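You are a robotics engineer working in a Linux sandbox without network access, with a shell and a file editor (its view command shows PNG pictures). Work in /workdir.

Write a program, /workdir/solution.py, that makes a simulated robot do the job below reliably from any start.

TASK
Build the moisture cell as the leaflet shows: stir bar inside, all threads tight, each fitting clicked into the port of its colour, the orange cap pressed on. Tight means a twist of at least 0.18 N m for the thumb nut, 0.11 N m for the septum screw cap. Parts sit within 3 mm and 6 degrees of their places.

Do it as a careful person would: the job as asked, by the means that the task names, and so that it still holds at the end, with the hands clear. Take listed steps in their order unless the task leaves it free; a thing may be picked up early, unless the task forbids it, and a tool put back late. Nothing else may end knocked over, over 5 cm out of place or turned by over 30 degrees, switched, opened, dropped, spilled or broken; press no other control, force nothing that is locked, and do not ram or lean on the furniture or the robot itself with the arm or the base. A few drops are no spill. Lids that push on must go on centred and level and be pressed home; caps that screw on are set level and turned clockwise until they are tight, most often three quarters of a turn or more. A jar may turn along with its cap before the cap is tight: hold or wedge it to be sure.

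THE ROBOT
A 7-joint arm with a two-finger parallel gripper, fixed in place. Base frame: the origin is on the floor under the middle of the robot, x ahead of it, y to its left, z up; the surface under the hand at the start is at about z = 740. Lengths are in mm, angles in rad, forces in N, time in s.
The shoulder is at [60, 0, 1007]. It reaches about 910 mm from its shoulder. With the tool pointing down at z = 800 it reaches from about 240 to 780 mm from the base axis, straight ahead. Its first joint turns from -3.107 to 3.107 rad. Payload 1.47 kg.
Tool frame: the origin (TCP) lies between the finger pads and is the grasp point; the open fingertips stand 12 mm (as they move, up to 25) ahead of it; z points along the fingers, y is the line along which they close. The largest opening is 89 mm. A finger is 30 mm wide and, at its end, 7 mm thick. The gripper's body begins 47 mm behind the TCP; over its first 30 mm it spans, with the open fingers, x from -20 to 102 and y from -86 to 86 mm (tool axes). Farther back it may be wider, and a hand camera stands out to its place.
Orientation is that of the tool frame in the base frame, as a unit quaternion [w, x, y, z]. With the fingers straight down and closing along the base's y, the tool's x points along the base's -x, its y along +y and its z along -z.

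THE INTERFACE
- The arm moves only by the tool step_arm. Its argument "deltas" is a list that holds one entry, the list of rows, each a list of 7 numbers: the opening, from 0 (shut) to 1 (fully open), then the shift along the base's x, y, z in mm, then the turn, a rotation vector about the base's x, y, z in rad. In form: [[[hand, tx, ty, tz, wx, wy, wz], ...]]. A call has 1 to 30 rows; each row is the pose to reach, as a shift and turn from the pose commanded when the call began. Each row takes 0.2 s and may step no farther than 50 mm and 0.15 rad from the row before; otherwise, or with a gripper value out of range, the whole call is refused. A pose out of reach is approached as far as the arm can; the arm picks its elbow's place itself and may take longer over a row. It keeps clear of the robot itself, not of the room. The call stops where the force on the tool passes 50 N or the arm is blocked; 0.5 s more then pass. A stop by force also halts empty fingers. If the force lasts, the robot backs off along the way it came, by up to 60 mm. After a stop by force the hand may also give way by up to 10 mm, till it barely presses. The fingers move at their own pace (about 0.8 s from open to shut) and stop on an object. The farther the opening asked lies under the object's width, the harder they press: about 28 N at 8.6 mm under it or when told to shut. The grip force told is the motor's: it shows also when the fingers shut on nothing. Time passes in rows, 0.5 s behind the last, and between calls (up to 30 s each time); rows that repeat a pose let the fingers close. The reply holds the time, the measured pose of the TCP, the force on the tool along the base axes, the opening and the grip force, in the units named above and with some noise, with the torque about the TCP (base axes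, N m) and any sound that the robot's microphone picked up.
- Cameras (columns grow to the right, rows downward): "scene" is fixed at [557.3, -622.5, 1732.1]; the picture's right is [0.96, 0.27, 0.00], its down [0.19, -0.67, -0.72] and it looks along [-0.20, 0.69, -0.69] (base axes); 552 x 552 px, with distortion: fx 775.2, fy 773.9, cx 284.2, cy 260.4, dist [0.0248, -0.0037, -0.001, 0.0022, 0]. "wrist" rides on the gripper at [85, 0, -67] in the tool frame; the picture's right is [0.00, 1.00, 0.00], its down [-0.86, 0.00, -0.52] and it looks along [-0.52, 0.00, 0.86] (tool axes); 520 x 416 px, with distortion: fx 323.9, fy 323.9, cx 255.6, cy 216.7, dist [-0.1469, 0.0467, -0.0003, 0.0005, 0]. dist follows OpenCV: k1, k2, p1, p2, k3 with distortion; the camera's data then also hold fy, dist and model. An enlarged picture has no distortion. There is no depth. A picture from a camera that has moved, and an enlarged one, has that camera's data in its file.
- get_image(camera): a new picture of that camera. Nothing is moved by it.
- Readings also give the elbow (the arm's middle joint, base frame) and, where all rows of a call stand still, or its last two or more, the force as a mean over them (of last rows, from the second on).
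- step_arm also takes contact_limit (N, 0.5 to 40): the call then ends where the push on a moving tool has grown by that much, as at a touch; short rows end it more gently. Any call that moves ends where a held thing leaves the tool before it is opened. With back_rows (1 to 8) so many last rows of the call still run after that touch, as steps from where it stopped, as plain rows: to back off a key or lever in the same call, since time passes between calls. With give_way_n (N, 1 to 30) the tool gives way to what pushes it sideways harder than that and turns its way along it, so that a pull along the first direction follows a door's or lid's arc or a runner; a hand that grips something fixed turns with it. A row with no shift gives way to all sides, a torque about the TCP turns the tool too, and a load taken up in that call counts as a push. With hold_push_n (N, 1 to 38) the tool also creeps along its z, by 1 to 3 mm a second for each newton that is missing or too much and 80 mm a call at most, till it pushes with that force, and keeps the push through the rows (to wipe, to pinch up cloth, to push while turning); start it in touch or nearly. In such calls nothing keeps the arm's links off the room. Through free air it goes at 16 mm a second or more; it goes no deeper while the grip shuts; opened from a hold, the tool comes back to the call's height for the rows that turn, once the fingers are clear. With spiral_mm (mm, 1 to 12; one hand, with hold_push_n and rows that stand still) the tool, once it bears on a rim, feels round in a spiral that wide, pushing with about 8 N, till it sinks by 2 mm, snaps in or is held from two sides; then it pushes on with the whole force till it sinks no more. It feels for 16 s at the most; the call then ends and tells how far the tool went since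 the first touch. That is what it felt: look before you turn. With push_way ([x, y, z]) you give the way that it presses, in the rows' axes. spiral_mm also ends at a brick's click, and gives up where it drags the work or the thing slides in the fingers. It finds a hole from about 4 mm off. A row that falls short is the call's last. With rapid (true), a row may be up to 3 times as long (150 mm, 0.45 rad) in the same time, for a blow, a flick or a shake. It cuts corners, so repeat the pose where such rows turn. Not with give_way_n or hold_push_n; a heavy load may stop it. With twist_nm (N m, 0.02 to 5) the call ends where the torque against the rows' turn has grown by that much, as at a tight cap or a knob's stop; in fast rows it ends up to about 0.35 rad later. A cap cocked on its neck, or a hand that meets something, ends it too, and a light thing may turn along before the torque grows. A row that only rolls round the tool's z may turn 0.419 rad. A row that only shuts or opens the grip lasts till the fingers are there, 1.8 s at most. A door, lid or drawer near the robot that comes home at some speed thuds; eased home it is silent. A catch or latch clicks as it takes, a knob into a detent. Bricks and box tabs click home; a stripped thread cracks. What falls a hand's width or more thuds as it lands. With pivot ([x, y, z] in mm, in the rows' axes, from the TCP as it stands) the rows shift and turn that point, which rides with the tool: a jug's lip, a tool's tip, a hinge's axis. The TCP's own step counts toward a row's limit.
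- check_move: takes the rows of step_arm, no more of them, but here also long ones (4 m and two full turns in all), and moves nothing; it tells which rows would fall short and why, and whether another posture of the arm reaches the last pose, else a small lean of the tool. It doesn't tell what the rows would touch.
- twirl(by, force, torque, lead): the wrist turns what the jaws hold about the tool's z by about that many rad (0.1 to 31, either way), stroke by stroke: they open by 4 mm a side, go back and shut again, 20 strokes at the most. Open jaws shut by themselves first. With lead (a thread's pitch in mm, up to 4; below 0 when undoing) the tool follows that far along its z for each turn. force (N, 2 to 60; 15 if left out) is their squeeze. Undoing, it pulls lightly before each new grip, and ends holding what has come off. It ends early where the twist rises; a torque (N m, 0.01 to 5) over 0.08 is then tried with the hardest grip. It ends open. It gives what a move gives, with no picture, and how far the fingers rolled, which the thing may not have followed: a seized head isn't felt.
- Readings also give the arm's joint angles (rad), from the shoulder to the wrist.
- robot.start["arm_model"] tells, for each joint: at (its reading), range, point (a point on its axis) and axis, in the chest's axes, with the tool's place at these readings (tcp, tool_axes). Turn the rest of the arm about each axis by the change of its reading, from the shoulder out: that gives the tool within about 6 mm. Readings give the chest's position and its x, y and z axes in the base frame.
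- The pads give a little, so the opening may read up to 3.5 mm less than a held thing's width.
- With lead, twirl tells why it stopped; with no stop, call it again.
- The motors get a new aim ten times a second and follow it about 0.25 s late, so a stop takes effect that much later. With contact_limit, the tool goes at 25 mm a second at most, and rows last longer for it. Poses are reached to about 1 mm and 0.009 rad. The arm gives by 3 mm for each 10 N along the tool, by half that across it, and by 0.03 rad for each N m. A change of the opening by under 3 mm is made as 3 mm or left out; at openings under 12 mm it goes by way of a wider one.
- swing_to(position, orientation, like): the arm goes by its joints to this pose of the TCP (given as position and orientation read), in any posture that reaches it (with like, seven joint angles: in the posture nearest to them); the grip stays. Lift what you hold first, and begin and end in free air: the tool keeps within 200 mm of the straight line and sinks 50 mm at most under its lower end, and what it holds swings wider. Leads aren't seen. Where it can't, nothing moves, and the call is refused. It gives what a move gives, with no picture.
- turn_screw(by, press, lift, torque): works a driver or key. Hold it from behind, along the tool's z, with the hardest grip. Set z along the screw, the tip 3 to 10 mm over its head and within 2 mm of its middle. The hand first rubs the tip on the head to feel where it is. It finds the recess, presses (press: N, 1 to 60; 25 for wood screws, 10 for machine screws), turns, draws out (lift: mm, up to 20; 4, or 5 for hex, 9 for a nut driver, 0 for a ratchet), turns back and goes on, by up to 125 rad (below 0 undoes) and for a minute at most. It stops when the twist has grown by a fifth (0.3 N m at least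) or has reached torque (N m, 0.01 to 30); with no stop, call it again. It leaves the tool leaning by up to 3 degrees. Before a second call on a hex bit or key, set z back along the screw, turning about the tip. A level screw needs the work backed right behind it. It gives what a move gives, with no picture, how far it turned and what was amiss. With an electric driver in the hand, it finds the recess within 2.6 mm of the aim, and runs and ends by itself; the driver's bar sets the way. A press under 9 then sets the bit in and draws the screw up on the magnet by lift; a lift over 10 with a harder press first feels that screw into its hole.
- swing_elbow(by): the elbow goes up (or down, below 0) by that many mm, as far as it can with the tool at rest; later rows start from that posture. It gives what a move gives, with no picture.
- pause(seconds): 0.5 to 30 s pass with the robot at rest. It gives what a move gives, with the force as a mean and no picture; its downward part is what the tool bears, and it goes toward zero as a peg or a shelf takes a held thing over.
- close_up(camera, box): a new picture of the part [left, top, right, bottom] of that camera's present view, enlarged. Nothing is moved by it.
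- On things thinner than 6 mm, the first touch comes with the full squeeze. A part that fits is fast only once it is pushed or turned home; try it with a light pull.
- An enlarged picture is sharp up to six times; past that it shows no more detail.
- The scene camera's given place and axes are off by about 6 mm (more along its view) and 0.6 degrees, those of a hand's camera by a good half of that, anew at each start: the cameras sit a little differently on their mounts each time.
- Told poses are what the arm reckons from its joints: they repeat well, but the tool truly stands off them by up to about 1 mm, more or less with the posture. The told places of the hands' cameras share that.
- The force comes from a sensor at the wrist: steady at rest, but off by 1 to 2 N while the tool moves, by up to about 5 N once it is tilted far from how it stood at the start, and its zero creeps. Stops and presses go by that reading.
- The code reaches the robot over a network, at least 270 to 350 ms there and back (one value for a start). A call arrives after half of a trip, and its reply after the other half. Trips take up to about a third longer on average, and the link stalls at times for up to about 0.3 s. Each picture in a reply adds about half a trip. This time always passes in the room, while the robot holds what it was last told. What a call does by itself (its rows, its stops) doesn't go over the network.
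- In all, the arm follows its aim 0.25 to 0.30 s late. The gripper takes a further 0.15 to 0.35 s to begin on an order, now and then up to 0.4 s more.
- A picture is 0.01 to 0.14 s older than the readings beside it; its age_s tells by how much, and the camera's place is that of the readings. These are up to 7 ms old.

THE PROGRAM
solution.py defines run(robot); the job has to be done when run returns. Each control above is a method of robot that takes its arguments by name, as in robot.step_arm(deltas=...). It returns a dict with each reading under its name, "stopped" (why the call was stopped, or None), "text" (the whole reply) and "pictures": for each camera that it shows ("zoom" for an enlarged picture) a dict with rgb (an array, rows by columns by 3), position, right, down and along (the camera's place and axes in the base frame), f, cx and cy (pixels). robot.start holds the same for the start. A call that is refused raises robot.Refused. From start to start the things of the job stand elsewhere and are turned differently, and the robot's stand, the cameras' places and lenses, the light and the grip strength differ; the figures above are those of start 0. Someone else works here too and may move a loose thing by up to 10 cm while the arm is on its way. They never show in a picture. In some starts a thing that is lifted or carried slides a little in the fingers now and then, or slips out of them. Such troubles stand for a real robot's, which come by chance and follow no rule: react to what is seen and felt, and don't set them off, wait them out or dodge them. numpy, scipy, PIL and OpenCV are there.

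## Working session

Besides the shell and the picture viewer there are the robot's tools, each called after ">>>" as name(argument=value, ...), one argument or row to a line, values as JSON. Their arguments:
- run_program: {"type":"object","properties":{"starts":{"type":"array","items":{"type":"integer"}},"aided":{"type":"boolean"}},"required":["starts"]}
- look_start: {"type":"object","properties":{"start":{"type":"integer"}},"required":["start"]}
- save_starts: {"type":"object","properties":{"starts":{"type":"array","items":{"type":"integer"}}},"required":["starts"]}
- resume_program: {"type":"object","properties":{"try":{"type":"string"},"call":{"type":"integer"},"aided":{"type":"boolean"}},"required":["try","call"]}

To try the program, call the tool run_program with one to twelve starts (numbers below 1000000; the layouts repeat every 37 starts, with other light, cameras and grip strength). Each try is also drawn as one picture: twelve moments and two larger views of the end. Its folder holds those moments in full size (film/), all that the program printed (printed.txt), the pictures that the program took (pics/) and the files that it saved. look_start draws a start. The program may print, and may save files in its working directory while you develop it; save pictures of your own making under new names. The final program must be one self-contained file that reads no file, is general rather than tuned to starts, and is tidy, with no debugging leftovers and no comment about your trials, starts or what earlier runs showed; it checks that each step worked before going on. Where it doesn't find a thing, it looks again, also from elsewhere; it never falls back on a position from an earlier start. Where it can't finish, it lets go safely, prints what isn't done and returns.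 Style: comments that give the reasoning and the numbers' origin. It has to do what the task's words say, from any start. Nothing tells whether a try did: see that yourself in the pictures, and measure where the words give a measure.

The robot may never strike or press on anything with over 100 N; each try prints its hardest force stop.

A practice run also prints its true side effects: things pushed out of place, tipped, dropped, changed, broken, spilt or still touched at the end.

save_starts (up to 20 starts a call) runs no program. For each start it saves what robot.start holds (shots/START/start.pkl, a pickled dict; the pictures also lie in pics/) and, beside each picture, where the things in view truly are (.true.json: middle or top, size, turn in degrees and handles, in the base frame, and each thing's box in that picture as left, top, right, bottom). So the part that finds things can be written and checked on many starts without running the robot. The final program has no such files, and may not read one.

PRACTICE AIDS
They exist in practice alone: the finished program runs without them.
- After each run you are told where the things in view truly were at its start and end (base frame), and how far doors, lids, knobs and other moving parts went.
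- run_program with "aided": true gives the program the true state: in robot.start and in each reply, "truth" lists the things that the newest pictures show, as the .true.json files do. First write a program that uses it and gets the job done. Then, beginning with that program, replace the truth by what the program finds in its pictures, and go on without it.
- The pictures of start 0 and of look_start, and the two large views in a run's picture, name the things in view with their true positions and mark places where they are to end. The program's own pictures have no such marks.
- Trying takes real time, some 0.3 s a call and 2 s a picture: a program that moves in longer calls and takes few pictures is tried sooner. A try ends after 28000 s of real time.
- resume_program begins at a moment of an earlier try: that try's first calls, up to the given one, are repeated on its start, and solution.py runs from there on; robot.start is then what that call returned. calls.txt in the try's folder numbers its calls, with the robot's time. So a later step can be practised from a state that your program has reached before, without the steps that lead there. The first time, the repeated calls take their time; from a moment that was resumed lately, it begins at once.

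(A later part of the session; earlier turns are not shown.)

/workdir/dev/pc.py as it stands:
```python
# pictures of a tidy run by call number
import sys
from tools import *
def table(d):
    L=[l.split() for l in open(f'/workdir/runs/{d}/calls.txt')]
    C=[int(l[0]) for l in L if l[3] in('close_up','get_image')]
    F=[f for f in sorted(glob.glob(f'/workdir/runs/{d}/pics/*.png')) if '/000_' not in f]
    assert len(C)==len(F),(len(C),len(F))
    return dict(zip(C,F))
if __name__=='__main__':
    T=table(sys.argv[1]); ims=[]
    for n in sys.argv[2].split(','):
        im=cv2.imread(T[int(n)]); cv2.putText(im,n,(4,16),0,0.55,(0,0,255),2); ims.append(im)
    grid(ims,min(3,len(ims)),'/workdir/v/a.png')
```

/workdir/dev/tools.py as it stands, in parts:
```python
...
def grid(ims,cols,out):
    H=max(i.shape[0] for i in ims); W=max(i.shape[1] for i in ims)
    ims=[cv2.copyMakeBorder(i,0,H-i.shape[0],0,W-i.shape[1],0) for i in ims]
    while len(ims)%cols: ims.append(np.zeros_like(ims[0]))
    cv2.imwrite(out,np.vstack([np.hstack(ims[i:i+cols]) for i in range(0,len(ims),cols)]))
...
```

```bash
cd /workdir/runs; for s in 353 356 361; do echo == $s; tail -22 046_start$s/calls.txt | tr '\n' ';'; echo; done; cat ../src/40_arm.py ../src/50_bench.py
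```

```text
== 353
30 76.9 s step_arm;31 79.8 s step_arm;32 81.4 s step_arm;33 81.7 s close_up;34 83.7 s step_arm;35 86.2 s swing_to;36 87.7 s swing_to;37 88.9 s step_arm;38 89.2 s close_up;39 91.1 s step_arm;40 92.4 s step_arm;41 94.4 s swing_to;42 97.2 s swing_to;43 97.6 s close_up;44 99.7 s step_arm;45 100.8 s step_arm;46 102.6 s step_arm;47 104.0 s step_arm;48 105.9 s step_arm;49 107.8 s step_arm;50 109.0 s step_arm;51 110.2 s step_arm;
== 356
84 190.5 s close_up;85 192.6 s step_arm;86 196.6 s swing_to;87 198.1 s swing_to;88 199.4 s step_arm;89 199.8 s close_up;90 201.8 s step_arm;91 203.1 s step_arm;92 204.8 s swing_to;93 208.5 s swing_to;94 209.8 s swing_to;95 210.2 s close_up;96 212.4 s step_arm;97 213.5 s step_arm;98 214.6 s step_arm;99 215.7 s step_arm;100 217.7 s step_arm;101 219.4 s step_arm;102 221.3 s step_arm;103 223.2 s step_arm;104 224.5 s step_arm;105 226.6 s step_arm;
== 361
204 677.7 s close_up;205 679.6 s step_arm;206 681.3 s swing_to;207 683.9 s swing_to;208 685.2 s swing_to;209 686.4 s step_arm;210 686.7 s close_up;211 688.5 s step_arm;212 689.8 s step_arm;213 692.7 s swing_to;214 694.3 s swing_to;215 695.4 s step_arm;216 695.8 s close_up;217 698.0 s step_arm;218 699.1 s step_arm;219 700.2 s step_arm;220 702.0 s step_arm;221 704.0 s step_arm;222 706.0 s step_arm;223 707.2 s step_arm;224 708.4 s step_arm;225 710.5 s step_arm;


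# ---------------------------------------------------------------- the arm

FULL_OPEN = 89.0


class Trouble(Exception):
    """A step went wrong in a way that a fresh attempt may mend."""


def tips_ahead(width):
    """How far the fingertips stand ahead of the TCP: they swing on 55 mm links, from 12 to 25."""
    return math.sqrt(55 ** 2 - (width / 2 - 8.9) ** 2) - 30


def tool_down(p, yaw, pitch=0.0):
    """Fingers down, the camera's side towards `yaw`; a pitch swings the fingers towards that side."""
    return Pose(p, np.column_stack([heading(yaw), heading(yaw - math.pi / 2), -UP]) @ turn(EY * pitch))


def finger_solids(width):
    tip = tips_ahead(width)
    return [block for side in (-1, 1) for block in (
        Block((-16.5, 16.5), (side * width / 2, side * (width / 2 + 9)), (tip - 45, tip)),
        Block((-16.5, 16.5), (side * (width / 2 + 6), side * (width / 2 + 16)), (tip - 62, tip - 14)),
        Block((-14, 14), (side * (width / 2 + 6), side * (width / 2 + 40)), (tip - 72, tip - 48)))]


def lattice(x, y, z, spacing):
    """Points on the faces of a box."""
    axes = [np.linspace(a, b, max(2, math.ceil(abs(b - a) / spacing) + 1)) for a, b in (x, y, z)]
    points = np.array(list(itertools.product(*axes)))
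    return points[((points == points[0]) | (points == points[-1])).any(1)]


# Body, camera, camera bracket and the box on the far side, in tool axes.
HAND_BODY = [((-21, 21), (-50, 50), (-85, -47)), ((-34, 34), (-50, 50), (-155, -95)),
             ((68, 108), (-15, 15), (-100, -54)), ((35, 68), (-7, 7), (-140, -100)),
             ((-64, -30), (-21, 21), (-137, -82))]


@functools.cache
def hand_points(width, tight=False):
    """Points on the hand at an opening (whole mm), each with the room that it needs round it.

    For tight places the margins are smaller, and the points closer so that no stud slips between them."""
    tip, points, room = tips_ahead(width), [], []
    for rise in (0, 3, 7, 12, 18, 25, 33, 42, 52, 61):
        # A finger is 7 mm thick at its end and thickens towards its joint; its corners are rounded.
        half = 12.5 if rise == 0 else 15.5
        ring = lattice((-half, half), (width / 2, width / 2 + 7 + 0.42 * rise), (0, 0), 4.5)[::2]
        ring = ring[(np.abs(ring[:, 0]) == half) | (ring[:, 1] == ring[0, 1]) | (ring[:, 1] == ring[-1, 1])
                    | (rise == 0)]
        points.append(ring + UP * (tip - rise))
        room.append(np.full(len(ring), (0.5 + 0.05 * rise) * (0.4 if tight else 1)))
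    joint, elbow = np.array([0, width / 2 + 33, tip - 61]), np.array([0, 58 + 0.33 * width, -52 - 0.3 * width])
    link = np.array([joint + (elbow - joint) * t + EX * x for t in np.linspace(0, 1, 6) for x in (-8, 0, 8)])
    finger = np.vstack(points + [link])
    room = np.concatenate(room + [np.full(len(link), 5.0 if tight else 7.0)])
    body = np.vstack([lattice(*spans, 7.5 if tight else 13) for spans in HAND_BODY])
    return (np.vstack([finger, finger * [1, -1, 1], body]),
            np.concatenate([room, room, np.full(len(body), 3.0 if tight else 7.0)]))


class Linkage:
    """The arm's joints as robot.start describes them; all methods take many postures at once."""

    def __init__(self, start):
        model, chest = start['arm_model'], np.array(start['chest position'])
        self.at = np.array(model['at'])
        self.low, self.high = np.array(model['range']).T
        self.points, self.axes = np.array(model['point']) + chest, unit(model['axis'])
        self.tool = Pose(model['tcp'] + chest, Rotation.from_matrix(np.transpose(model['tool_axes'])).as_matrix())
        self.shoulder = self.points[1]
        # Past these bends the hand would come near the forearm.
        self.low[5], self.high[5] = max(self.low[5], -1.5), min(self.high[5], 2.3)
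        self.shunned = []  # postures to which the robot has refused to swing

    def forward(self, q):
        """Tool axes and places, and the joints' points and axes."""
        R, p = np.tile(np.eye(3), (len(q), 1, 1)), np.zeros((len(q), 3))
        points, axes = [], []
        for k, (point, axis) in enumerate(zip(self.points, self.axes)):
            points.append(R @ point + p)
            axes.append(R @ axis)
            K, a = np.cross(np.eye(3), axis), (q[:, k] - self.at[k])[:, None, None]
            R = R @ (np.eye(3) + np.sin(a) * K + (1 - np.cos(a)) * (K @ K))
            p = points[-1] - R @ point
        return R @ self.tool.R, R @ self.tool.p + p, np.stack(points, 1), np.stack(axes, 1)

    def inverse(self, poses, seed=None):
        """Elbow-up postures for tool poses, and how awkward each is (infinite if out of reach)."""
        want_R, want_p = np.array([pose.R for pose in poses]), np.array([pose.p for pose in poses])
        if seed is None:
            wrist = want_p - 240 * want_R[:, :, 2] - self.shoulder
            q = np.tile([0, 0, 0, 1.7, 0, 1.3, 0.0], (len(poses), 1))
            q[:, 0] = np.arctan2(wrist[:, 1], wrist[:, 0])
            # Roll the hand as it would be rolled after standing the wanted pose upright.
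            level = [shortest_turn(pose.axis, -UP) @ pose.R[:, 0] for pose in poses]
            q[:, 6] = wrap(q[:, 0] - [bearing(x) for x in level])
            q[:, 5] -= 1.2 * (want_R[:, :2, 2] * unit(wrist[:, :2])).sum(1)
        else:
            q = np.tile(np.array(seed, float), (len(poses), 1))
        swivel = q[0, 2]
        for k in range(45):
            q = np.clip(q, self.low + 0.06, self.high - 0.06)
            R, p, points, axes = self.forward(q)
            # Lengths count in units of 300 mm, to weigh about as much as angles.
            miss = np.hstack([(want_p - p) / 300, Rotation.from_matrix(want_R @ R.transpose(0, 2, 1)).as_rotvec()])
            J = np.concatenate([np.cross(axes, p[:, None] - points) / 300, axes], 2).transpose(0, 2, 1)
            # The spare joint keeps the others off their ends, and else the elbow where it began. Swivelling
            # would hardly open a folded elbow, and only bring the forearm against the shoulder.
            wish = (np.maximum(self.low + 0.35 - q, 0) - np.maximum(q - self.high + 0.35, 0)) * 0.8
            wish[:, 2] += 0.25 * (swivel - q[:, 2])
            wish[:, 3] = 0
            wish *= k < 35
            grown = J @ J.transpose(0, 2, 1) + np.eye(6) * (0.02 if k < 12 else 0.001)
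            step = wish + (J.transpose(0, 2, 1) @ np.linalg.solve(grown, miss[..., None] - J @ wish[..., None]))[..., 0]
            q = q + step * np.minimum(1, 0.4 / np.maximum(np.abs(step).max(1, keepdims=True), 1e-9))
        room = np.minimum(q - self.low, self.high - q)
        weakest = np.linalg.svd(J, compute_uv=False)[:, -1]
        fold = np.maximum(np.abs(q[:, 2]) - 0.3, 0) * np.maximum(q[:, 3] - 2.6, 0)
        # Awkward are joints near their ends, a stretched arm, an elbow far back where no camera sees it,
        # and an arm that is folded up sideways.
        awkward = (8 * np.maximum(0.4 - room, 0).sum(1) + 25 * np.maximum(0.22 - weakest, 0) + 0.3 * q[:, 2] ** 2
                   + 0.2 * q[:, 4] ** 2 + 6 * np.maximum(-0.55 - q[:, 1], 0) + 40 * fold)
        for posture in self.shunned:
            awkward += 6 * (np.abs(q - posture)[:, :6].max(1) < 0.4)
        reached = (np.abs(miss).max(1) < 1e-3) & (room.min(1) > 0.05) & (q[:, 3] > 0.6) & (fold < 0.15)
        return q, np.where(reached, awkward, np.inf)

    def pose(self, q):
        R, p, _, _ = self.forward(np.array([q]))
        return Pose(p[0], R[0])

    def give(self, q):
        """How far (mm, rad) the tool yields to each N and N m: as the robot's data say, and by another
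        1.2 mrad for each N m on a joint. The joints' share sends a tool that is pushed up outward as well."""
        R, p, points, axes = (a[0] for a in self.forward(np.array([q])))
        J = np.hstack([np.cross(axes, p - points) / 1000, axes]).T
        wrist = linalg.block_diag(R @ np.diag([0.15, 0.15, 0.3]) @ R.T, 0.03 * np.eye(3))
        return wrist + np.diag([1.2] * 3 + [0.0012] * 3) @ J @ J.T

    def limbs(self, q):
        """Balls that enclose the wrist, the forearm and the elbow: centres and radii."""
        R, p, points, _ = (a[0] for a in self.forward(np.array([q])))
        wrist = [p - R[:, 2] * back for back in (170, 210, 250)]
        forearm = np.linspace(points[5], points[3], 8)
        return np.vstack([wrist, forearm]), np.array([52] * 3 + [62, 62] + [75] * 6)


class Arm:
    """The robot's controls in terms of poses."""

    def __init__(self, robot):
        self.robot, self.reading = robot, robot.start
        self.linkage = Linkage(robot.start)
        self.opening = min(FULL_OPEN, self.reading['width'] + 0.5)
        self.lens = View(robot.start['pictures']['wrist'])
        self.camera_in_tool = self.linkage.tool.inverse() * self.lens.told
        self.mount = Pose()
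        self.zero = np.zeros(6)
        self.clicked = False  # whether a click has been heard since this was last reset

    def call(self, control, **arguments):
        try:
            reply = getattr(self.robot, control)(**arguments)
        except self.robot.Refused as refusal:
            raise Trouble(f'{control} was refused: {refusal}') from refusal
        if 'position' in reply:
            self.reading = reply
        self.clicked |= any(line.startswith('heard') and ('snap' in line or 'click' in line)
                            for line in reply['text'].splitlines())
        return reply

    @property
    def pose(self):
        w, x, y, z = self.reading['orientation']
        return Pose(self.reading['position'], Rotation.from_quat([x, y, z, w]).as_matrix())

    @property
    def posture(self):
        return np.array(self.reading['joint angles'])

    @property
    def width(self):
        return self.reading['width']

    @property
    def wrench(self):
        """Force and torque on the tool, over what the sensor read when it was last known to be free."""
        force = self.reading.get('mean force', self.reading['wrist_force'])
        return np.array([*force, *self.reading['torque']]) - self.zero

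    def tare(self):
        self.zero = self.zero + self.wrench

    def rows(self, steps, **options):
        """Runs rows of (shift, turn) from the commanded pose; gives why it stopped, or None."""
        hand = self.opening / FULL_OPEN
        return self.call('step_arm', deltas=[[[hand, *map(float, step)] for step in steps]], **options)['stopped']

    def shift(self, shift, rotvec=(0, 0, 0), stride=30.0, **options):
        """A straight move by so much, `stride` mm a row."""
        move = np.concatenate([shift, rotvec])
        count = max(1, math.ceil(norm(shift) / stride), math.ceil(norm(rotvec) / 0.12))
        for first in range(0, count, 30):
            stopped = self.rows([move * (k + 1) / count for k in range(min(30, count - first))], **options)
            if stopped:
                return stopped
        return None

    def move(self, pose, stride=30.0, **options):
        now = self.pose
        return self.shift(pose.p - now.p, rotvec_of(pose.R @ now.R.T), stride, **options)

    def settle(self, pose, point=(0, 0, 0), within=0.4):
        """Nudges the tool till a point that rides with it stands over its place.

        Each move ends some 0.3 mm off at random, so small misses are averaged rather than chased."""
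        for count in (2, 3, 4):
            miss = pose(point) - self.pose(point)
            if norm(miss * [1, 1, 0.4]) < within * count / 2:
                break
            self.shift(miss if norm(miss) > 1.4 else miss / count)

    def bear(self, force, point):
        """Moves the commanded pose so that the tool pushes straight down through a point with a force."""
        wanted = force * np.concatenate([UP, np.cross(point - self.pose.p, UP) / 1000])
        move = self.linkage.give(self.posture) @ (self.wrench - wanted)
        self.shift(move[:3], move[3:], stride=4.0)

    def grip(self, opening):
        self.opening = float(np.clip(opening, 0, FULL_OPEN))
        self.rows(np.zeros((2, 6)))

    def swing(self, q, splits=2):
        """Goes to a posture by the joints. A refused swing is halved: its way may have sagged too far."""
        pose = self.linkage.pose(q)
        x, y, z, w = Rotation.from_matrix(pose.R).as_quat().tolist()
        try:
            return self.call('swing_to', position=pose.p.tolist(), orientation=[w, x, y, z], like=q.tolist())['stopped']
        except Trouble:
            if not splits:
                raise
        return self.swing((self.posture + q) / 2, splits - 1) or self.swing(q, splits - 1)

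    def camera_at(self, tool):
        return tool * self.camera_in_tool * self.mount

    def viewpoint(self, point, distance, yaw, pitch=0.0):
        """The tool pose that has a point on the camera's axis, at a distance."""
        camera = self.camera_at(tool_down((0, 0, 0), yaw, pitch))
        return tool_down(point - camera.axis * distance - camera.p, yaw, pitch)

    def look(self, points=None, border=0.0):
        """A picture of the hand camera, enlarged to frame some points with a border (mm) if given."""
        if points is None:
            picture = self.call('get_image', camera='wrist')['pictures']['wrist']
        else:
            camera, size = self.camera_at(self.pose), self.lens.size
            pixels = self.lens.project(np.atleast_2d(points), camera)
            pad = border * self.lens.focal[0] / max(camera.local(np.atleast_2d(points))[:, 2].mean(), 50)
            # Beyond six times an enlargement shows no more detail.
            half = size / 2 * np.clip(((np.ptp(pixels, axis=0) + 2 * pad) / size).max(), 1 / 6, 1)
            centre = np.clip((pixels.min(0) + pixels.max(0)) / 2, half, size - half)
            box = np.round([*(centre - half), *(centre + half)]).astype(int).tolist()
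            picture = self.call('close_up', camera='wrist', box=box)['pictures']['zoom']
        # The camera's told place and the tool's differ by a millimetre or so; all is reckoned from the tool's.
        view = View(picture)
        view.tool = Pose(self.pose.p, view.told.R @ self.camera_in_tool.R.T)
        view.told = view.tool * self.camera_in_tool
        view.camera = view.told * self.mount
        view.fingers = [(finger_solids(self.width), view.tool)]
        return view


# ---------------------------------------------------------------- the bench and moving over it

BENCH_LEVEL = 740.0


@functools.cache
def husk(kind):
    """Points on the outside of a part, for keeping it clear of other things while it is carried."""
    return np.vstack([solid.edges(np.array([1e4, 0, 0]), 6)[0] for solid in kind.solids])


class Bench:
    """What is known to stand where."""

    def __init__(self, shoulder):
        self.level = BENCH_LEVEL
        self.base, self.leaflet = Thing(BASE), Thing(LEAFLET)
        self.stands = [Thing(kind) for kind in STANDS]
        self.parts = [Thing(kind) for kind in PARTS]
        self.column = Thing(Kind('robot', [Lathe([(-400, 100), (80, 100)])]), Pose(shoulder))

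    def things(self):
        every = [self.base, self.leaflet, self.column, *self.stands, *self.parts]
        return [thing for thing in every if thing.pose is not None]

    def part(self, kind):
        return next(thing for thing in self.parts if thing.kind is kind)

    def gaps(self, points, need, skip=(), enough=40.0):
        """The gaps between balls (centres, radii) and all things but those to skip, up to `enough`."""
        need = np.broadcast_to(need, points.shape[:-1]).ravel()
        cloud = points.reshape(-1, 3)
        gaps = np.full(len(cloud), float(enough))
        for thing in self.things():
            if thing in skip:
                continue
            reach = thing.kind.size + need.max() + enough
            k = np.flatnonzero(np.abs(cloud[:, 0] - thing.middle[0]) < reach)
            k = k[np.abs(cloud[k, 1] - thing.middle[1]) < reach]
            if len(k):
                own = thing.pose.local(cloud[k])
                near = thing.kind.hull.distance(own) - need[k] < gaps[k]
                k, own = k[near], own[near]
            for solid in thing.kind.solids if len(k) else ():
                gaps[k] = np.minimum(gaps[k], solid.distance(own) - need[k])
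        return gaps.reshape(points.shape[:-1])

    def room(self, points, need, skip=()):
        return float(self.gaps(points, need, skip).min())

    def shapes(self, skip=()):
        return [(thing.kind.solids, thing.pose) for thing in self.things() if thing not in skip]

    def screens(self, eye, point, radius, skip=()):
        """The things that may hide a ball from the eye."""
        line, need = np.linspace(point, eye, 40), np.linspace(radius, 0, 40) + 5
        return [(thing.kind.solids, thing.pose) for thing in self.things() if thing not in skip
                and (thing.kind.hull.distance(thing.pose.local(line)) < need).any()]

    def clearance(self, kind, pose):
        """How high over the bench the lowest point of a part is."""
        return pose.p[2] - kind.extent(-pose.R[2]) - self.level

    def dropped(self, kind, pose):
        return pose.shifted(-UP * self.clearance(kind, pose))

    def resting(self, kind, rest, point, yaw):
        """The pose of a thing that rests on the bench, or in the rack, with its middle over a point."""
        R = turn(UP * yaw) @ turn(EY * TILTS[rest])
        origin = RACK_TOP - kind.grip[1] if rest == 'racked' else 0 if rest == 'upright' else kind.extent(-R[2])
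        return kind.placed([*point[:2], self.level + origin + R[2] @ kind.middle], R)


class Pilot:
    """Takes the hand, and what it carries, from place to place without touching anything."""

    def __init__(self, arm, bench):
        self.arm, self.bench, self.linkage = arm, bench, arm.linkage
        self.carried, self.seat = None, None  # the thing in the hand, and its pose in tool axes
        self.blocked = []  # tool poses on the way to which the hand has met something unforeseen

    def gap(self, tool, q=None, width=None):
        """The least gap between the arm, with its load, and the bench or anything on it."""
        points, need = hand_points(round(self.arm.width if width is None else width))
        if self.carried:
            load = self.seat(husk(self.carried.kind))
            points, need = np.vstack([points, load]), np.concatenate([need, np.zeros(len(load))])
        points = tool(points)
        gap = min(self.bench.room(points, need, (self.carried,)), np.min(points[:, 2] - need) - self.bench.level)
        return gap if q is None else min(gap, self.limb_gap(q))

    def limb_gap(self, q):
        points, need = self.linkage.limbs(q)
        return min(self.bench.room(points, need, (self.carried, self.bench.column)),
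                   np.min(points[:, 2] - need) - self.bench.level)

    def clear_way(self, a, b, margin, ends):
        """Whether the straight way between two postures keeps a margin (mm) all along.

        The journey's ends, given as (place, room), may be tighter; the room has to grow with the distance from them."""
        # No point of the hand moves by more than these many mm for each radian of a joint.
        length = np.abs(b - a) @ [800, 800, 500, 600, 250, 280, 130]
        return all(self.gap(tool, q) >= min(margin, *(room - 3 + 0.1 * norm(tool.p - place) for place, room in ends))
                   for q in np.linspace(a, b, math.ceil(length / 45) + 2) for tool in [self.linkage.pose(q)])

    def inward(self, tool):
        return unit((self.linkage.shoulder - tool.p) * [1, 1, 0])

    def raised(self, q, lift):
        """The posture with the tool lifted, and drawn in if it is far out; None if there is none."""
        tool = self.linkage.pose(q)
        lifted = [tool.shifted(UP * lift + self.inward(tool) * pull) for pull in (0, 50, 110)]
        return next((posture for posture, cost in zip(*self.linkage.inverse(lifted, q)) if cost < np.inf), None)

    def poised(self, goal, q):
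        """The posture from which the tool sinks to a goal: straight over it, with room all round.

        Far out that may be beyond reach; then it is the one with most room of those that have a clear way down."""
        drop = self.headroom(goal, 24)
        if not drop:
            return q
        shifts = [UP * lift + self.inward(goal) * pull for lift in range(drop, 0, -15) for pull in (0, 25, 50)]
        postures, awkward = self.linkage.inverse([goal.shifted(shift) for shift in shifts], q)
        if awkward[0] < np.inf:
            return postures[0]
        options = [(self.gap(goal), q)]
        for k in np.flatnonzero(awkward < np.inf):
            gaps = [self.gap(goal.shifted(part)) for part in np.linspace(shifts[k], 0, 8)]
            if min(gaps) > min(gaps[-1], 10) - 1:
                options.append((min(gaps[0], 24), postures[k]))
        return max(options, key=lambda option: option[0])[1]

    def headroom(self, tool, margin, width=None):
        """How far the tool has to rise to have a margin all round."""
        return next((lift for lift in range(0, 200, 15) if self.gap(tool.shifted(UP * lift), None, width) >= margin), 0)

    def rise(self, lift):
        if lift and (stopped := self.arm.shift(UP * lift)):
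            raise Trouble(f'the hand stopped on its way up ({stopped})')

    def set_jaws(self, opening):
        """Opens or shuts the empty fingers, higher up if they have no room for that here."""
        self.rise(max(self.headroom(self.arm.pose, 8, width) for width in np.linspace(self.arm.width, opening, 4)))
        self.arm.grip(opening)

    def travel(self, goal, like):
        """Rises straight up till it is clear, swings over, and sinks straight down to the goal.

        It ends in the posture for the goal that is nearest to the one given."""
        arm = self.arm
        (posture,), _ = self.linkage.inverse([goal], like)
        if norm(self.linkage.pose(posture).p - goal.p) > 3:
            raise Trouble('a pose is out of reach')
        self.rise(self.headroom(arm.pose, 24))
        for a, b in itertools.pairwise(self.route(arm.posture, self.poised(goal, posture))):
            # Short swings stay near the way that was checked.
            count = math.ceil(np.max(np.abs(b - a) / [0.9, 0.8, 1.0, 1.0, 1.5, 1.2, 3.2]))
            for q in np.linspace(a, b, count + 1)[1:]:
                try:
                    stopped = arm.swing(q)
                except Trouble:
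                    self.linkage.shunned.append(like)
                    raise
                if stopped:
                    raise Trouble(f'the arm stopped on its way ({stopped})')
        if norm(goal.p - arm.pose.p) > 2 and (stopped := arm.move(goal)):
            raise Trouble(f'the hand stopped on its way down ({stopped})')

    def route(self, start, end):
        """Postures from start to end between which the arm can swing freely, by the lowest way that is clear."""
        ends = [(tool.p, self.gap(tool, q)) for q in (start, end) for tool in [self.linkage.pose(q)]]
        # Far out the tool is drawn in as it rises, so a first short lift may have to clear it for that.
        climbs = ((), (70,), (140,), (240,), (35, 140), (35, 240))
        lifted = functools.cache(lambda k, lift: self.raised((start, end)[k], lift))
        # The last resort leads by a posture with the hand drawn in, some 400 mm over the bench.
        hub = (start + end) / 2 * [1, 0, 0, 0, 0, 0, 1] + [0, -0.35, 0, 1.9, 0, 1.55, 0]
        for margin, via in ((20, []), (10, []), (10, [hub])):
            for up, down in sorted(itertools.product(climbs, climbs), key=lambda pair: sum(pair[0] + pair[1])):
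                stops = [start, *(lifted(0, lift) for lift in up), *via, *(lifted(1, lift) for lift in down[::-1]), end]
                if all(q is not None for q in stops) and all(
                        self.clear_way(a, b, margin, ends) for a, b in itertools.pairwise(stops)):
                    return stops
        raise Trouble('no clear way was found')

    def go_to_any(self, poses):
        """Goes to the easiest of some tool poses, the earlier ones preferred; tells if one was reached."""
        postures, awkward = self.linkage.inverse(poses)
        for k in np.argsort(awkward + 0.4 * np.arange(len(poses))):
            if awkward[k] < 5 and self.gap(poses[k], postures[k]) > 15:
                with contextlib.suppress(Trouble):
                    self.travel(poses[k], postures[k])
                    return True
        return False
```

```bash
cd /workdir; cat src/70_grasps.py
```

```text
# ---------------------------------------------------------------- choosing a grasp

SPINS = np.arange(24) * math.pi / 12
RISES = (1.2, 4.2, 5.4)  # heights for the fingertips: over the bench, over a stand's foot, over the base's bolts


def leans(pose):
    """Whether a part lies or slants, rather than standing on one of its ends."""
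    return abs(pose.axis[2]) < 0.94


def spun(kind, pose):
    """Poses that can't be told from this one; a leaning part's have their y level, for the jaws to close along."""
    if kind.period:
        return [pose]
    if not leans(pose):
        return [pose * upright((0, 0, 0), spin) for spin in SPINS]
    level = unit(np.cross(UP, pose.axis))
    poses = [Pose(pose.p, np.column_stack([np.cross(y, pose.axis), y, pose.axis])) for y in (level, -level)]
    return poses + [p * Pose(2 * kind.middle, turn(EY * math.pi)) for p in poses if kind in (BAR, SIEVE)]


class Hold:
    """A way to take a part: the tool's pose in the part's frame, and the width between the pads."""

    def __init__(self, tool, width, cost):
        self.tool, self.width, self.cost = tool, width, cost

    @property
    def coaxial(self):
        return self.tool.axis[2] < -0.999 and norm(self.tool.p[:2]) < 0.5


def pinches(kind, grip, start, end, depth=0.0):
    """Holds across a part's axis that suit the poses at both ends of a move, the best first.

    Each is given by the tool's tilt against that axis and by the place of the fingertips' middle.
    At the end these may reach farther down than usual by `depth`."""
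    width, low, high = grip
    stretch = np.outer(np.arange(low + 0.5, high), UP)
    tips = np.array([(side, 0, h) for side in range(-15, 16) for h in np.arange(low - 12, high + 12)], float)
    holds = []
    for tilt in np.arange(-16, 16) * math.pi / 16:
        R = tool_down((0, 0, 0), 0, tilt).R
        fits, cost = np.ones(len(tips), bool), 0.0
        for pose, steepest, extra in ((start, 1.2, 0), (end, 1.6, depth)):
            up = pose.axis[2] if leans(pose) and kind is not LID else np.sign(pose.axis[2])
            down = np.array([math.copysign(math.sqrt(1 - up ** 2), tilt), 0, -up])
            # The lower corner of the fingertips stays 1.2 mm off the bench, or off what the part goes into.
            floor, lean = -low if up == 1 else high if up == -1 else kind.extent(down), angle_between(R[:, 2], down)
            fits &= (tips @ down + 14 * abs(R[:, 0] @ down) <= floor + extra - 1.2) & (lean < steepest)
            # With the camera under a level hand, the picture hardly tells how far ahead a port is.
            cost += 0.8 * lean ** 2 + 0.5 * (lean > 0.1) + 1.0 * (R[:, 0] @ down > 0.7)
        across, _, ahead = np.moveaxis((stretch - tips[fits, None]) @ R, -1, 0)
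        # The pads' flat is 26 wide and 36 long. A hold is the surer, the longer their line of touch is and the
        # farther it keeps from the fingertips.
        touch = (np.abs(across) < 13) & (ahead < 0) & (ahead > -36)
        length = np.maximum(touch.sum(1), 0.1)
        cost = (cost + 14 / length + 0.07 * np.abs((across * touch).sum(1) / length) + 0.01 * (ahead < -25).sum(1)
                + 0.25 * np.maximum(5 + (ahead * touch).sum(1) / length, 0))
        taken = set()
        for tip, price in sorted(zip(tips[fits][length >= 4], cost[length >= 4]), key=lambda pair: pair[1]):
            cell = round(tip[0] / 5), (tip[2] - low) // 5
            if cell not in taken:
                taken.add(cell)
                holds.append(Hold(Pose(tip - R[:, 2] * tips_ahead(width), R), width, price))
    if kind is RING:  # it is wider than the jaws open, and keeps its shape when it is taken by its wall
        wall = kind.radius - width / 2
        holds = [Hold(hold.tool.shifted(EY * y), width, hold.cost) for hold in holds for y in (wall, -wall)
                 if abs(hold.tool(UP * tips_ahead(width))[0]) < 9]
    if kind is GLASS:  # it is large enough to meet the gripper's body
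        points = hand_points(width + 4, True)[0]
        holds = [hold for hold in holds if kind.solids[0].distance(hold.tool(points)).min() > 1]
    if kind is LID:
        holds = [Hold(upright((0, 0, 0), spin) * hold.tool, width, hold.cost) for hold in holds for spin in SPINS]
    return sorted(holds, key=lambda hold: hold.cost)


def end_holds(kind):
    """Holds on the two ends of a part that lies where the fingers don't fit beside it.

    The jaws may close askew, as long as the line between the two touches stays in the pads' friction cone."""
    points, holds = husk(kind), []
    for askew in (0, 0.2, -0.2, 0.35, -0.35):
        frame = turn(EX * askew)
        along = points @ frame[:, 2]
        first, last = (points[np.abs(along - end) < 0.3].mean(0) * [0, 1, 1] for end in (along.min(), along.max()))
        width, middle = np.ptp(along), (first + last) / 2
        if width > FULL_OPEN - 10 or angle_between(last - first, frame[:, 2]) > 0.3:
            continue
        for way, lean, side, rise in itertools.product((1, -1), (0, 0.25, -0.25), (0, 5, -5, 10, -10), RISES):
            R = frame @ np.column_stack([way * EY, way * UP, EX]) @ turn(EY * lean)
            tip = middle + frame @ [kind.radius - rise - 14 * abs(math.sin(lean)), side, 0]
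            depth = (tip - middle) @ R[:, 2]
            if depth > 2.5:
                cost = 2 + 0.08 * abs(side) + 8 / depth + 2 * abs(askew)
                holds.append(Hold(Pose(tip - R[:, 2] * tips_ahead(width), R), width, cost))
    return holds


class Approach:
    """The hand at one end of a move: the part's pose as it is spun for that, the posture, the opening, and
    whether it was planned with the smaller margins."""

    def __init__(self, pose=None, posture=None, opening=0.0, cost=math.inf, tight=False):
        self.pose, self.posture, self.opening, self.cost, self.tight = pose, posture, opening, cost, tight


Move = collections.namedtuple('Move', 'hold taking placing')  # a hold, and its approaches at both ends


class Site:
    """One end of a move: a part's pose, the things that the hand may come near there, and the gaps
    beside each pad that are tried, the widest first."""

    def __init__(self, pilot, kind, pose, skip, spares, tight=False):
        self.pilot, self.pose, self.poses, self.skip, self.spares = pilot, pose, spun(kind, pose), skip, spares
        self.tight = tight  # whether the hand makes do with smaller margins
        self.reached = {}

    def postures(self, hold):
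        """Postures and their awkwardness for each spin; holds with one tilt differ too little to matter."""
        key = hold.tool.R.round(2).tobytes(), round(hold.tool.p[1] / 30)
        if key not in self.reached:
            self.reached[key] = self.pilot.linkage.inverse([pose * hold.tool for pose in self.poses])
        return self.reached[key]

    def over_bench(self, tools, opening):
        """At which of some tool poses the whole hand stays over the bench."""
        points, need = hand_points(round(opening), self.tight)
        return np.array([np.min(tool(points)[:, 2] - need) for tool in tools]) > self.pilot.bench.level - 0.5

    def tightness(self, tools, opening, margins=True):
        """The price of coming straight down to each tool pose: infinite where the hand would touch."""
        bench, (points, need) = self.pilot.bench, hand_points(round(opening), self.tight)
        points, need = np.array([tool(points) for tool in tools]), need * margins
        gap = np.where(self.over_bench(tools, opening), 5.0, -1.0)
        for other in self.pilot.blocked:
            gap[[norm(tool.p - other.p) < 7 and np.abs(tool.R - other.R).max() < 0.15 for tool in tools]] = -1
        for lift in (0, 4, 20, 45):
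            free = gap > 0
            if free.any():
                found = bench.gaps(points[free] + UP * lift, need, self.skip, 5).min(1)
                # What lies just under the fingertips does no harm, so only a touch counts at the very end.
                gap[free] = np.minimum(gap[free], found if lift else np.where(found > 0, 5, -1))
        return np.where(gap > 0, 0.12 * (5 - gap) ** 2, np.inf)

    def approach(self, hold, budget=12.0):
        """The cheapest approach with a hold; its cost is infinite if none is within the budget."""
        tools, (postures, awkward) = [pose * hold.tool for pose in self.poses], self.postures(hold)
        best = Approach()
        for spare in self.spares:
            opening, costs = min(hold.width + 2 * spare, FULL_OPEN), awkward + 0.2 * (self.spares[0] - spare)
            worth = np.flatnonzero(costs < min(budget, best.cost - 0.1))
            if len(worth):
                costs[worth] += self.tightness([tools[k] for k in worth], opening)
            for k in sorted(worth[costs[worth] < min(budget, best.cost)], key=costs.__getitem__):
                (posture,), (exact,) = self.pilot.linkage.inverse([tools[k]], postures[k])
                # The fingers need their room when shut on the part, too: a neighbour may stand between them.
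                if (exact < awkward[k] + 1.5 and self.pilot.limb_gap(posture) > 0
                        and self.tightness([tools[k]], hold.width, margins=False)[0] < np.inf):
                    best = Approach(self.poses[k], posture, opening, costs[k], self.tight)
                    break
        return best


def source(pilot, thing, pose=None, tight=False):
    return Site(pilot, thing.kind, pose or thing.pose, (thing,), (7, 5, 3.5), tight)


def destination(pilot, thing, goal, hosts=(), tight=False):
    return Site(pilot, thing.kind, goal, (thing, *hosts), (5, 3.2), tight)


def best_move(holds, start, end, budget):
    """The cheapest move between two sites with one of some holds, or None."""
    best = None
    for hold in holds:
        if hold.cost > budget:
            break
        if hold.cost + start.postures(hold)[1].min() + end.postures(hold)[1].min() < budget:
            placing = end.approach(hold, budget - hold.cost)
            cost = hold.cost + placing.cost
            taking = start.approach(hold, budget - cost) if cost < budget else Approach()
            if taking.pose:
                # Only a clear gain is worth more search.
                best, budget = Move(hold, taking, placing), cost + taking.cost - 0.25
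    return best


def holds_for(kind, pose, goal):
    """The holds with which a part may be built in: threads are turned about the tool's axis, and the soft ring
    keeps its shape only between upright pads."""
    holds = pinches(kind, kind.grip, pose, goal)
    if kind in (NUT, SCREW_CAP):
        return [hold for hold in holds if hold.coaxial]
    return [hold for hold in holds if kind is not RING or hold.tool.axis[2] < -0.999]


def free_spots(pilot, finder, thing):
    """Points on the bench in easy reach that have much room round them, the best first."""
    bench, shoulder = pilot.bench, pilot.linkage.shoulder * [1, 1, 0]
    points = np.array([shoulder + heading(a) * r + UP * (bench.level + 10)
                       for r in range(380, 661, 20) for a in np.arange(0, 2 * math.pi, 20 / r)])
    reach = np.linalg.norm(husk(thing.kind) - thing.kind.middle, axis=1).max()
    points = points[[finder.inside(point) > max(reach + 25, 60) for point in points]]
    room = bench.gaps(points, 0, (thing,), 130)
    merit = room - 0.05 * np.linalg.norm(points - thing.middle, axis=1) - 0.1 * np.abs(
        np.linalg.norm((points - shoulder)[:, :2], axis=1) - 500)
    spots = []
    for k in np.argsort(-merit):
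        if room[k] > reach + 15 and all(norm(points[k] - spot) > 110 for spot in spots):
            spots.append(points[k])
    return spots[:4]


def ways_out(pilot, thing, rest, tight=False, fall=0.0):
    """Holds, each with its approach, by which a part can be lifted and let go `fall` mm over such a rest on the
    bench; the best first."""
    kind, start = thing.kind, source(pilot, thing, tight=tight)
    end = destination(pilot, thing, pilot.bench.resting(kind, rest, (0, 0), 0).shifted(UP * fall))
    grip = INVERTED_GRIPS.get(kind, kind.grip) if thing.pose.axis[2] < -0.7 else kind.grip
    holds = pinches(kind, grip, thing.pose, end.pose, fall + grip[1] * (rest == 'upright'))
    if rest == 'lying' and abs(thing.pose.axis[2]) < 0.5:
        holds += end_holds(kind)
    ways, budget = [], 14.0
    for hold in sorted(holds, key=lambda hold: hold.cost):
        if hold.cost < budget and end.over_bench([pose * hold.tool for pose in end.poses[:4]], hold.width + 6).any():
            if (taking := start.approach(hold, budget - hold.cost)).pose:
                ways.append((hold, taking))
                budget = min(budget, hold.cost + taking.cost + 1.5)
    return sorted(ways, key=lambda way: way[0].cost + way[1].cost)


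def parking_rests(thing):
    """How a part may be put down. One that is upside down has to be laid on its side first; the ring is
    let go on its edge instead, so that it topples right side up."""
    kind, up = thing.kind, thing.pose.axis[2]
    if kind in (RING, LID):
        return ('upright' if up > 0 else 'on edge',)
    stands = kind.rests[0] == 'upright' and up > (-0.7 if kind in (GLASS, NUT, SCREW_CAP) else 0.7)
    return ('upright', 'lying') if stands else ('lying',)


def parkings(pilot, finder, thing):
    """Moves that bring a part to the open bench, the best first."""
    for rest, fall, tight in itertools.product(parking_rests(thing), (0, 6, 12), (False, True)):
        # Fingers that turn a squat part over can't set it quite down, so they let it go a little over the bench.
        if fall and abs(angle_between(thing.pose.axis, UP) - TILTS[rest]) < 0.7:
            continue
        ways, found = ways_out(pilot, thing, rest, tight, fall)[:8], False
        for spot in free_spots(pilot, finder, thing) if ways else ():
            # A lying part is easiest to stand up when its lower end points away from the robot.
            inward = bearing(pilot.linkage.shoulder - spot)
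            for yaw in inward + np.array([0, 0.7, -0.7, 1.4, -1.4]) if rest != 'upright' else [thing.pose.yaw]:
                end = destination(pilot, thing, pilot.bench.resting(thing.kind, rest, spot, yaw).shifted(UP * fall))
                for hold, taking in ways:
                    if (placing := end.approach(hold, 2.5)).pose:
                        yield Move(hold, taking, placing)
                        found = True
                        break
        if found:
            return


def slides(pilot, finder, thing):
    """Shifts by which a part can be slid over the bench without meeting anything, into the most room first."""
    bench, points, ranked = pilot.bench, thing.pose(husk(thing.kind)), []
    touching = min(bench.room(points, 0, (thing,)), 0) - 0.7
    # A lying part has to be pushed nearly along its axis, or it would roll away.
    ways = [(bearing(thing.pose.axis) + end + askew, abs(askew)) for end in (0, math.pi)
            for askew in np.linspace(-0.6, 0.6, 13)] if leans(thing.pose) else [(spin, 0) for spin in SPINS]
    ways += [(bench.base.pose.yaw + spin, 0.7) for spin in SPINS[::6]]
    outward = (thing.middle - pilot.linkage.shoulder) * [1, 1, 0]
    for (yaw, askew), distance in itertools.product(ways, (30, 50, 70, 100)):
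        shift = heading(yaw) * distance
        path = np.array([points + shift * share for share in np.linspace(0, 1, distance // 4)])
        # Upright fingers reach 720 mm from the shoulder; a part that lies beyond may only come nearer.
        if (norm(outward + shift) < max(720, norm(outward)) and finder.inside(thing.middle + shift) > 40
                and bench.room(path, 0, (thing,)) > touching):
            gaps = bench.gaps(path[-1], 0, (thing,), 30)
            ranked.append((0.1 * distance + 10 * askew - gaps.mean() - gaps.min() / 2, shift))
    return [shift for _, shift in sorted(ranked, key=lambda pair: pair[0])]


def pushers(pilot, thing, way):
    """Poses of the shut fingers from which a finger's back meets a part low down when they move along a way."""
    points, across, hand = thing.pose(husk(thing.kind)), np.cross(UP, way), hand_points(0)[0]
    # A finger's back slopes by 0.4 rad. Unless it is rolled upright, it meets a standing part at the top and tips it.
    for roll, lean, facing in itertools.product((0, 0.45) if leans(thing.pose) else (0.45, 0), (0, 0.2, -0.2), (1, -1)):
        R = turn(-across * roll) @ tool_down((0, 0, 0), bearing(way) + facing * math.pi / 2, lean).R
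        nose = way + UP * (roll - 0.4)
        rear = points[points @ nose < np.min(points @ nose) + 2].mean(0)
        for side, rise in itertools.product((0, 5, -5, 9, -9, 12, -12), RISES):
            tip = rear + across * side
            tip[2] = pilot.bench.level + rise + 14 * abs(math.sin(lean)) + 7 * math.sin(roll)
            if (rear - tip) @ R[:, 2] > -1:
                continue
            for back in range(12, 60, 4):
                tool = Pose(tip - way * back - R[:, 2] * tips_ahead(0), R)
                own = thing.pose.local(np.vstack([tool(hand) + UP * lift for lift in (0, 20, 45)]))
                if min(solid.distance(own).min() for solid in thing.kind.solids) > 3:
                    yield tool
                    break


def shoving(pilot, finder, thing):
    """For a part that no grasp can reach: the tool pose of the shut fingers just behind it, its posture, and the
    shift that pushes the part into the open; or None."""
    site, hopeless = source(pilot, thing, tight=True), set()
    for shift in slides(pilot, finder, thing):
        way = round(bearing(shift), 2)
        if way in hopeless:
            continue
        hopeless.add(way)
        for tool in pushers(pilot, thing, unit(shift)):
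            if site.tightness([tool], 0)[0] < np.inf:
                hopeless.discard(way)
                tools = [tool.shifted(shift * share) for share in np.linspace(0, 1, 6)]
                if site.tightness(tools, 0).max() < np.inf:
                    postures, awkward = pilot.linkage.inverse(tools)
                    if awkward.max() < 5 and all(pilot.limb_gap(posture) > 0 for posture in postures):
                        return tool, postures[0], shift
    return None
```

```bash
cd /workdir/dev; cat > t89.py <<'E'
from tools import *
from pc import table
ims=[]
for d,ns in (('046_start353',(33,38,43)),('046_start356',(84,89,95)),('046_start361',(204,210,216))):
    T=table(d)
    for n in ns:
        im=cv2.imread(T[n]); cv2.putText(im,d[-3:]+' '+str(n),(4,16),0,0.55,(0,0,255),2); ims.append(im)
grid(ims,3,'/workdir/v/a.png')
E
python t89.py; grep -h -B3 "# in hand" ../runs/03[56]_start*/log.txt ../runs/045_start*/log.txt | grep "# in hand" | awk '{print $NF}' | sort -n | head -40 | tr '\n' ' '; grep -l "swung round" ../runs/*/printed.txt
```

```text
0.0 0.0 0.0 0.0 0.0 0.0 0.0 0.03 0.03 0.04 0.04 0.04 0.04 0.05 0.06 0.06 0.06 0.07 0.07 0.08 0.08 0.08 0.08 0.08 0.08 0.08 0.08 0.08 0.08 0.08 0.09 0.09 0.09 0.09 0.09 0.09 0.09 0.09 0.09 0.09 
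```

View /workdir/v/a.png

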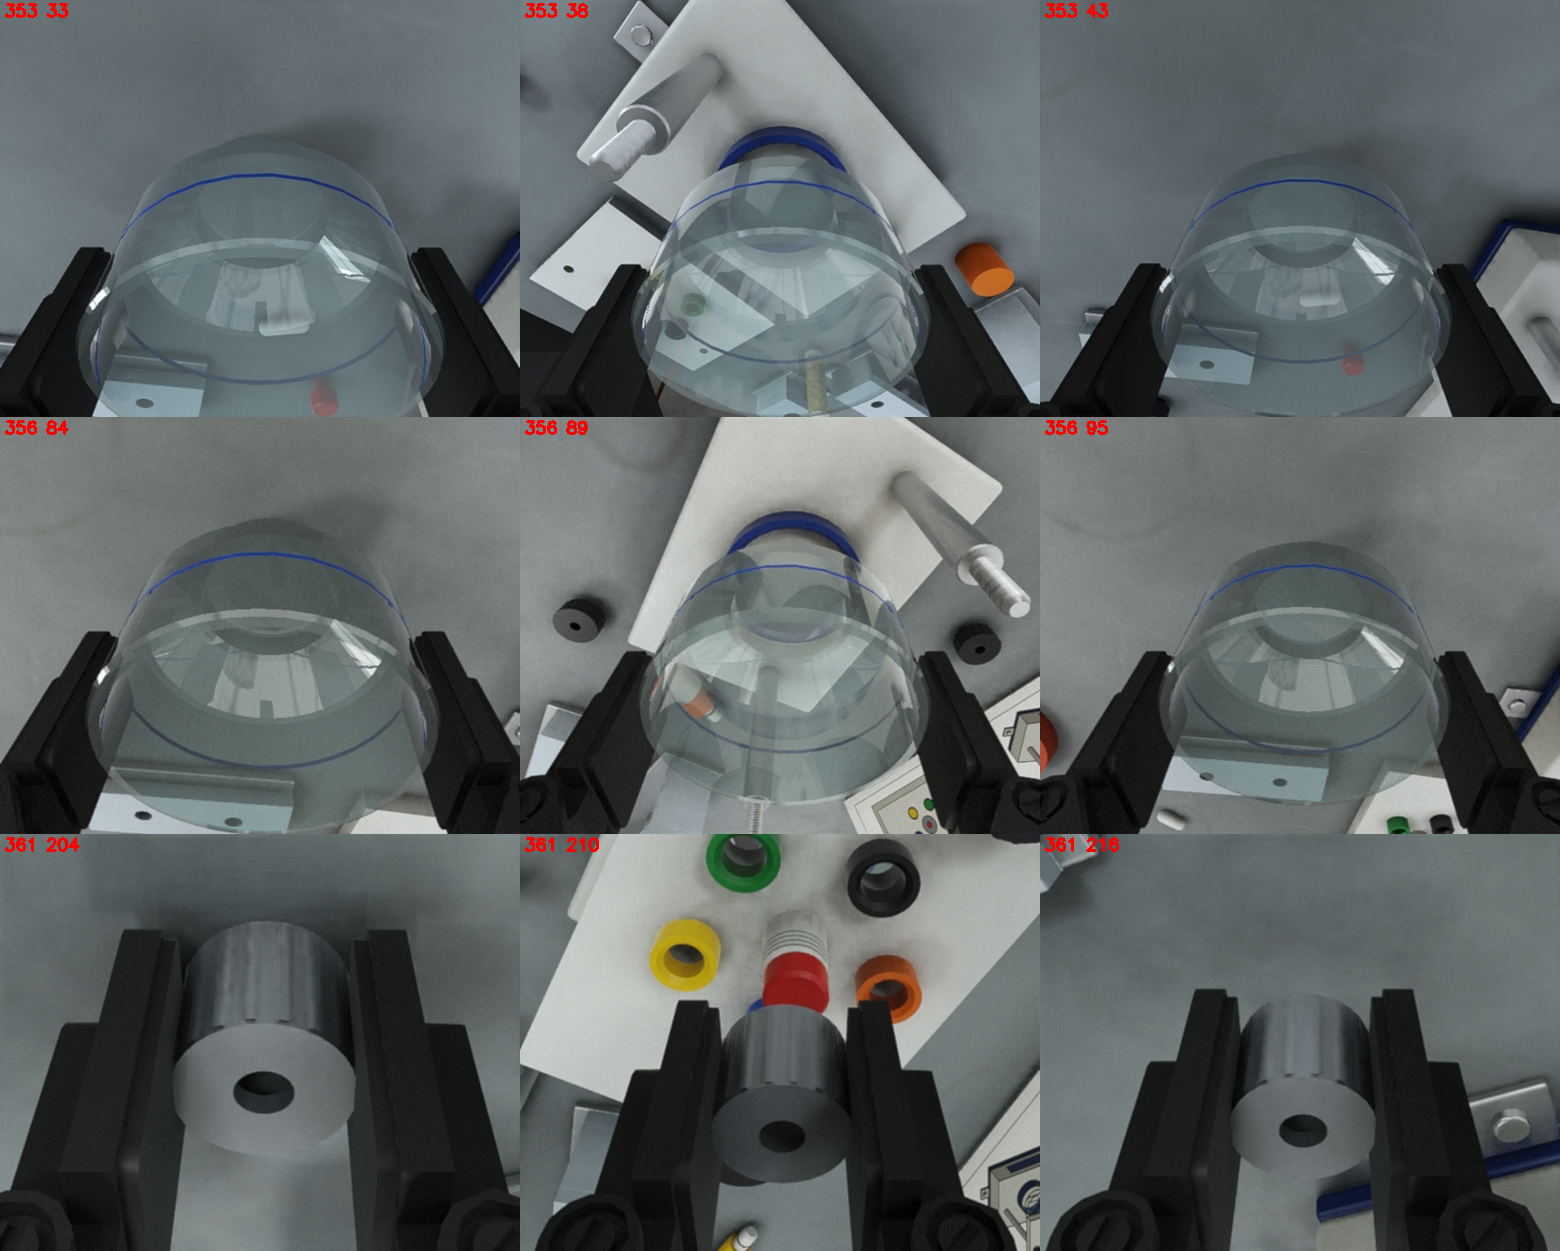

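>>> save_starts(
  starts=[353,356,361],
)

```text
shots/353: start.pkl, pics/000_scene.true.json, pics/000_wrist.true.json
shots/356: start.pkl, pics/000_scene.true.json, pics/000_wrist.true.json
shots/361: start.pkl, pics/000_scene.true.json, pics/000_wrist.true.json
```

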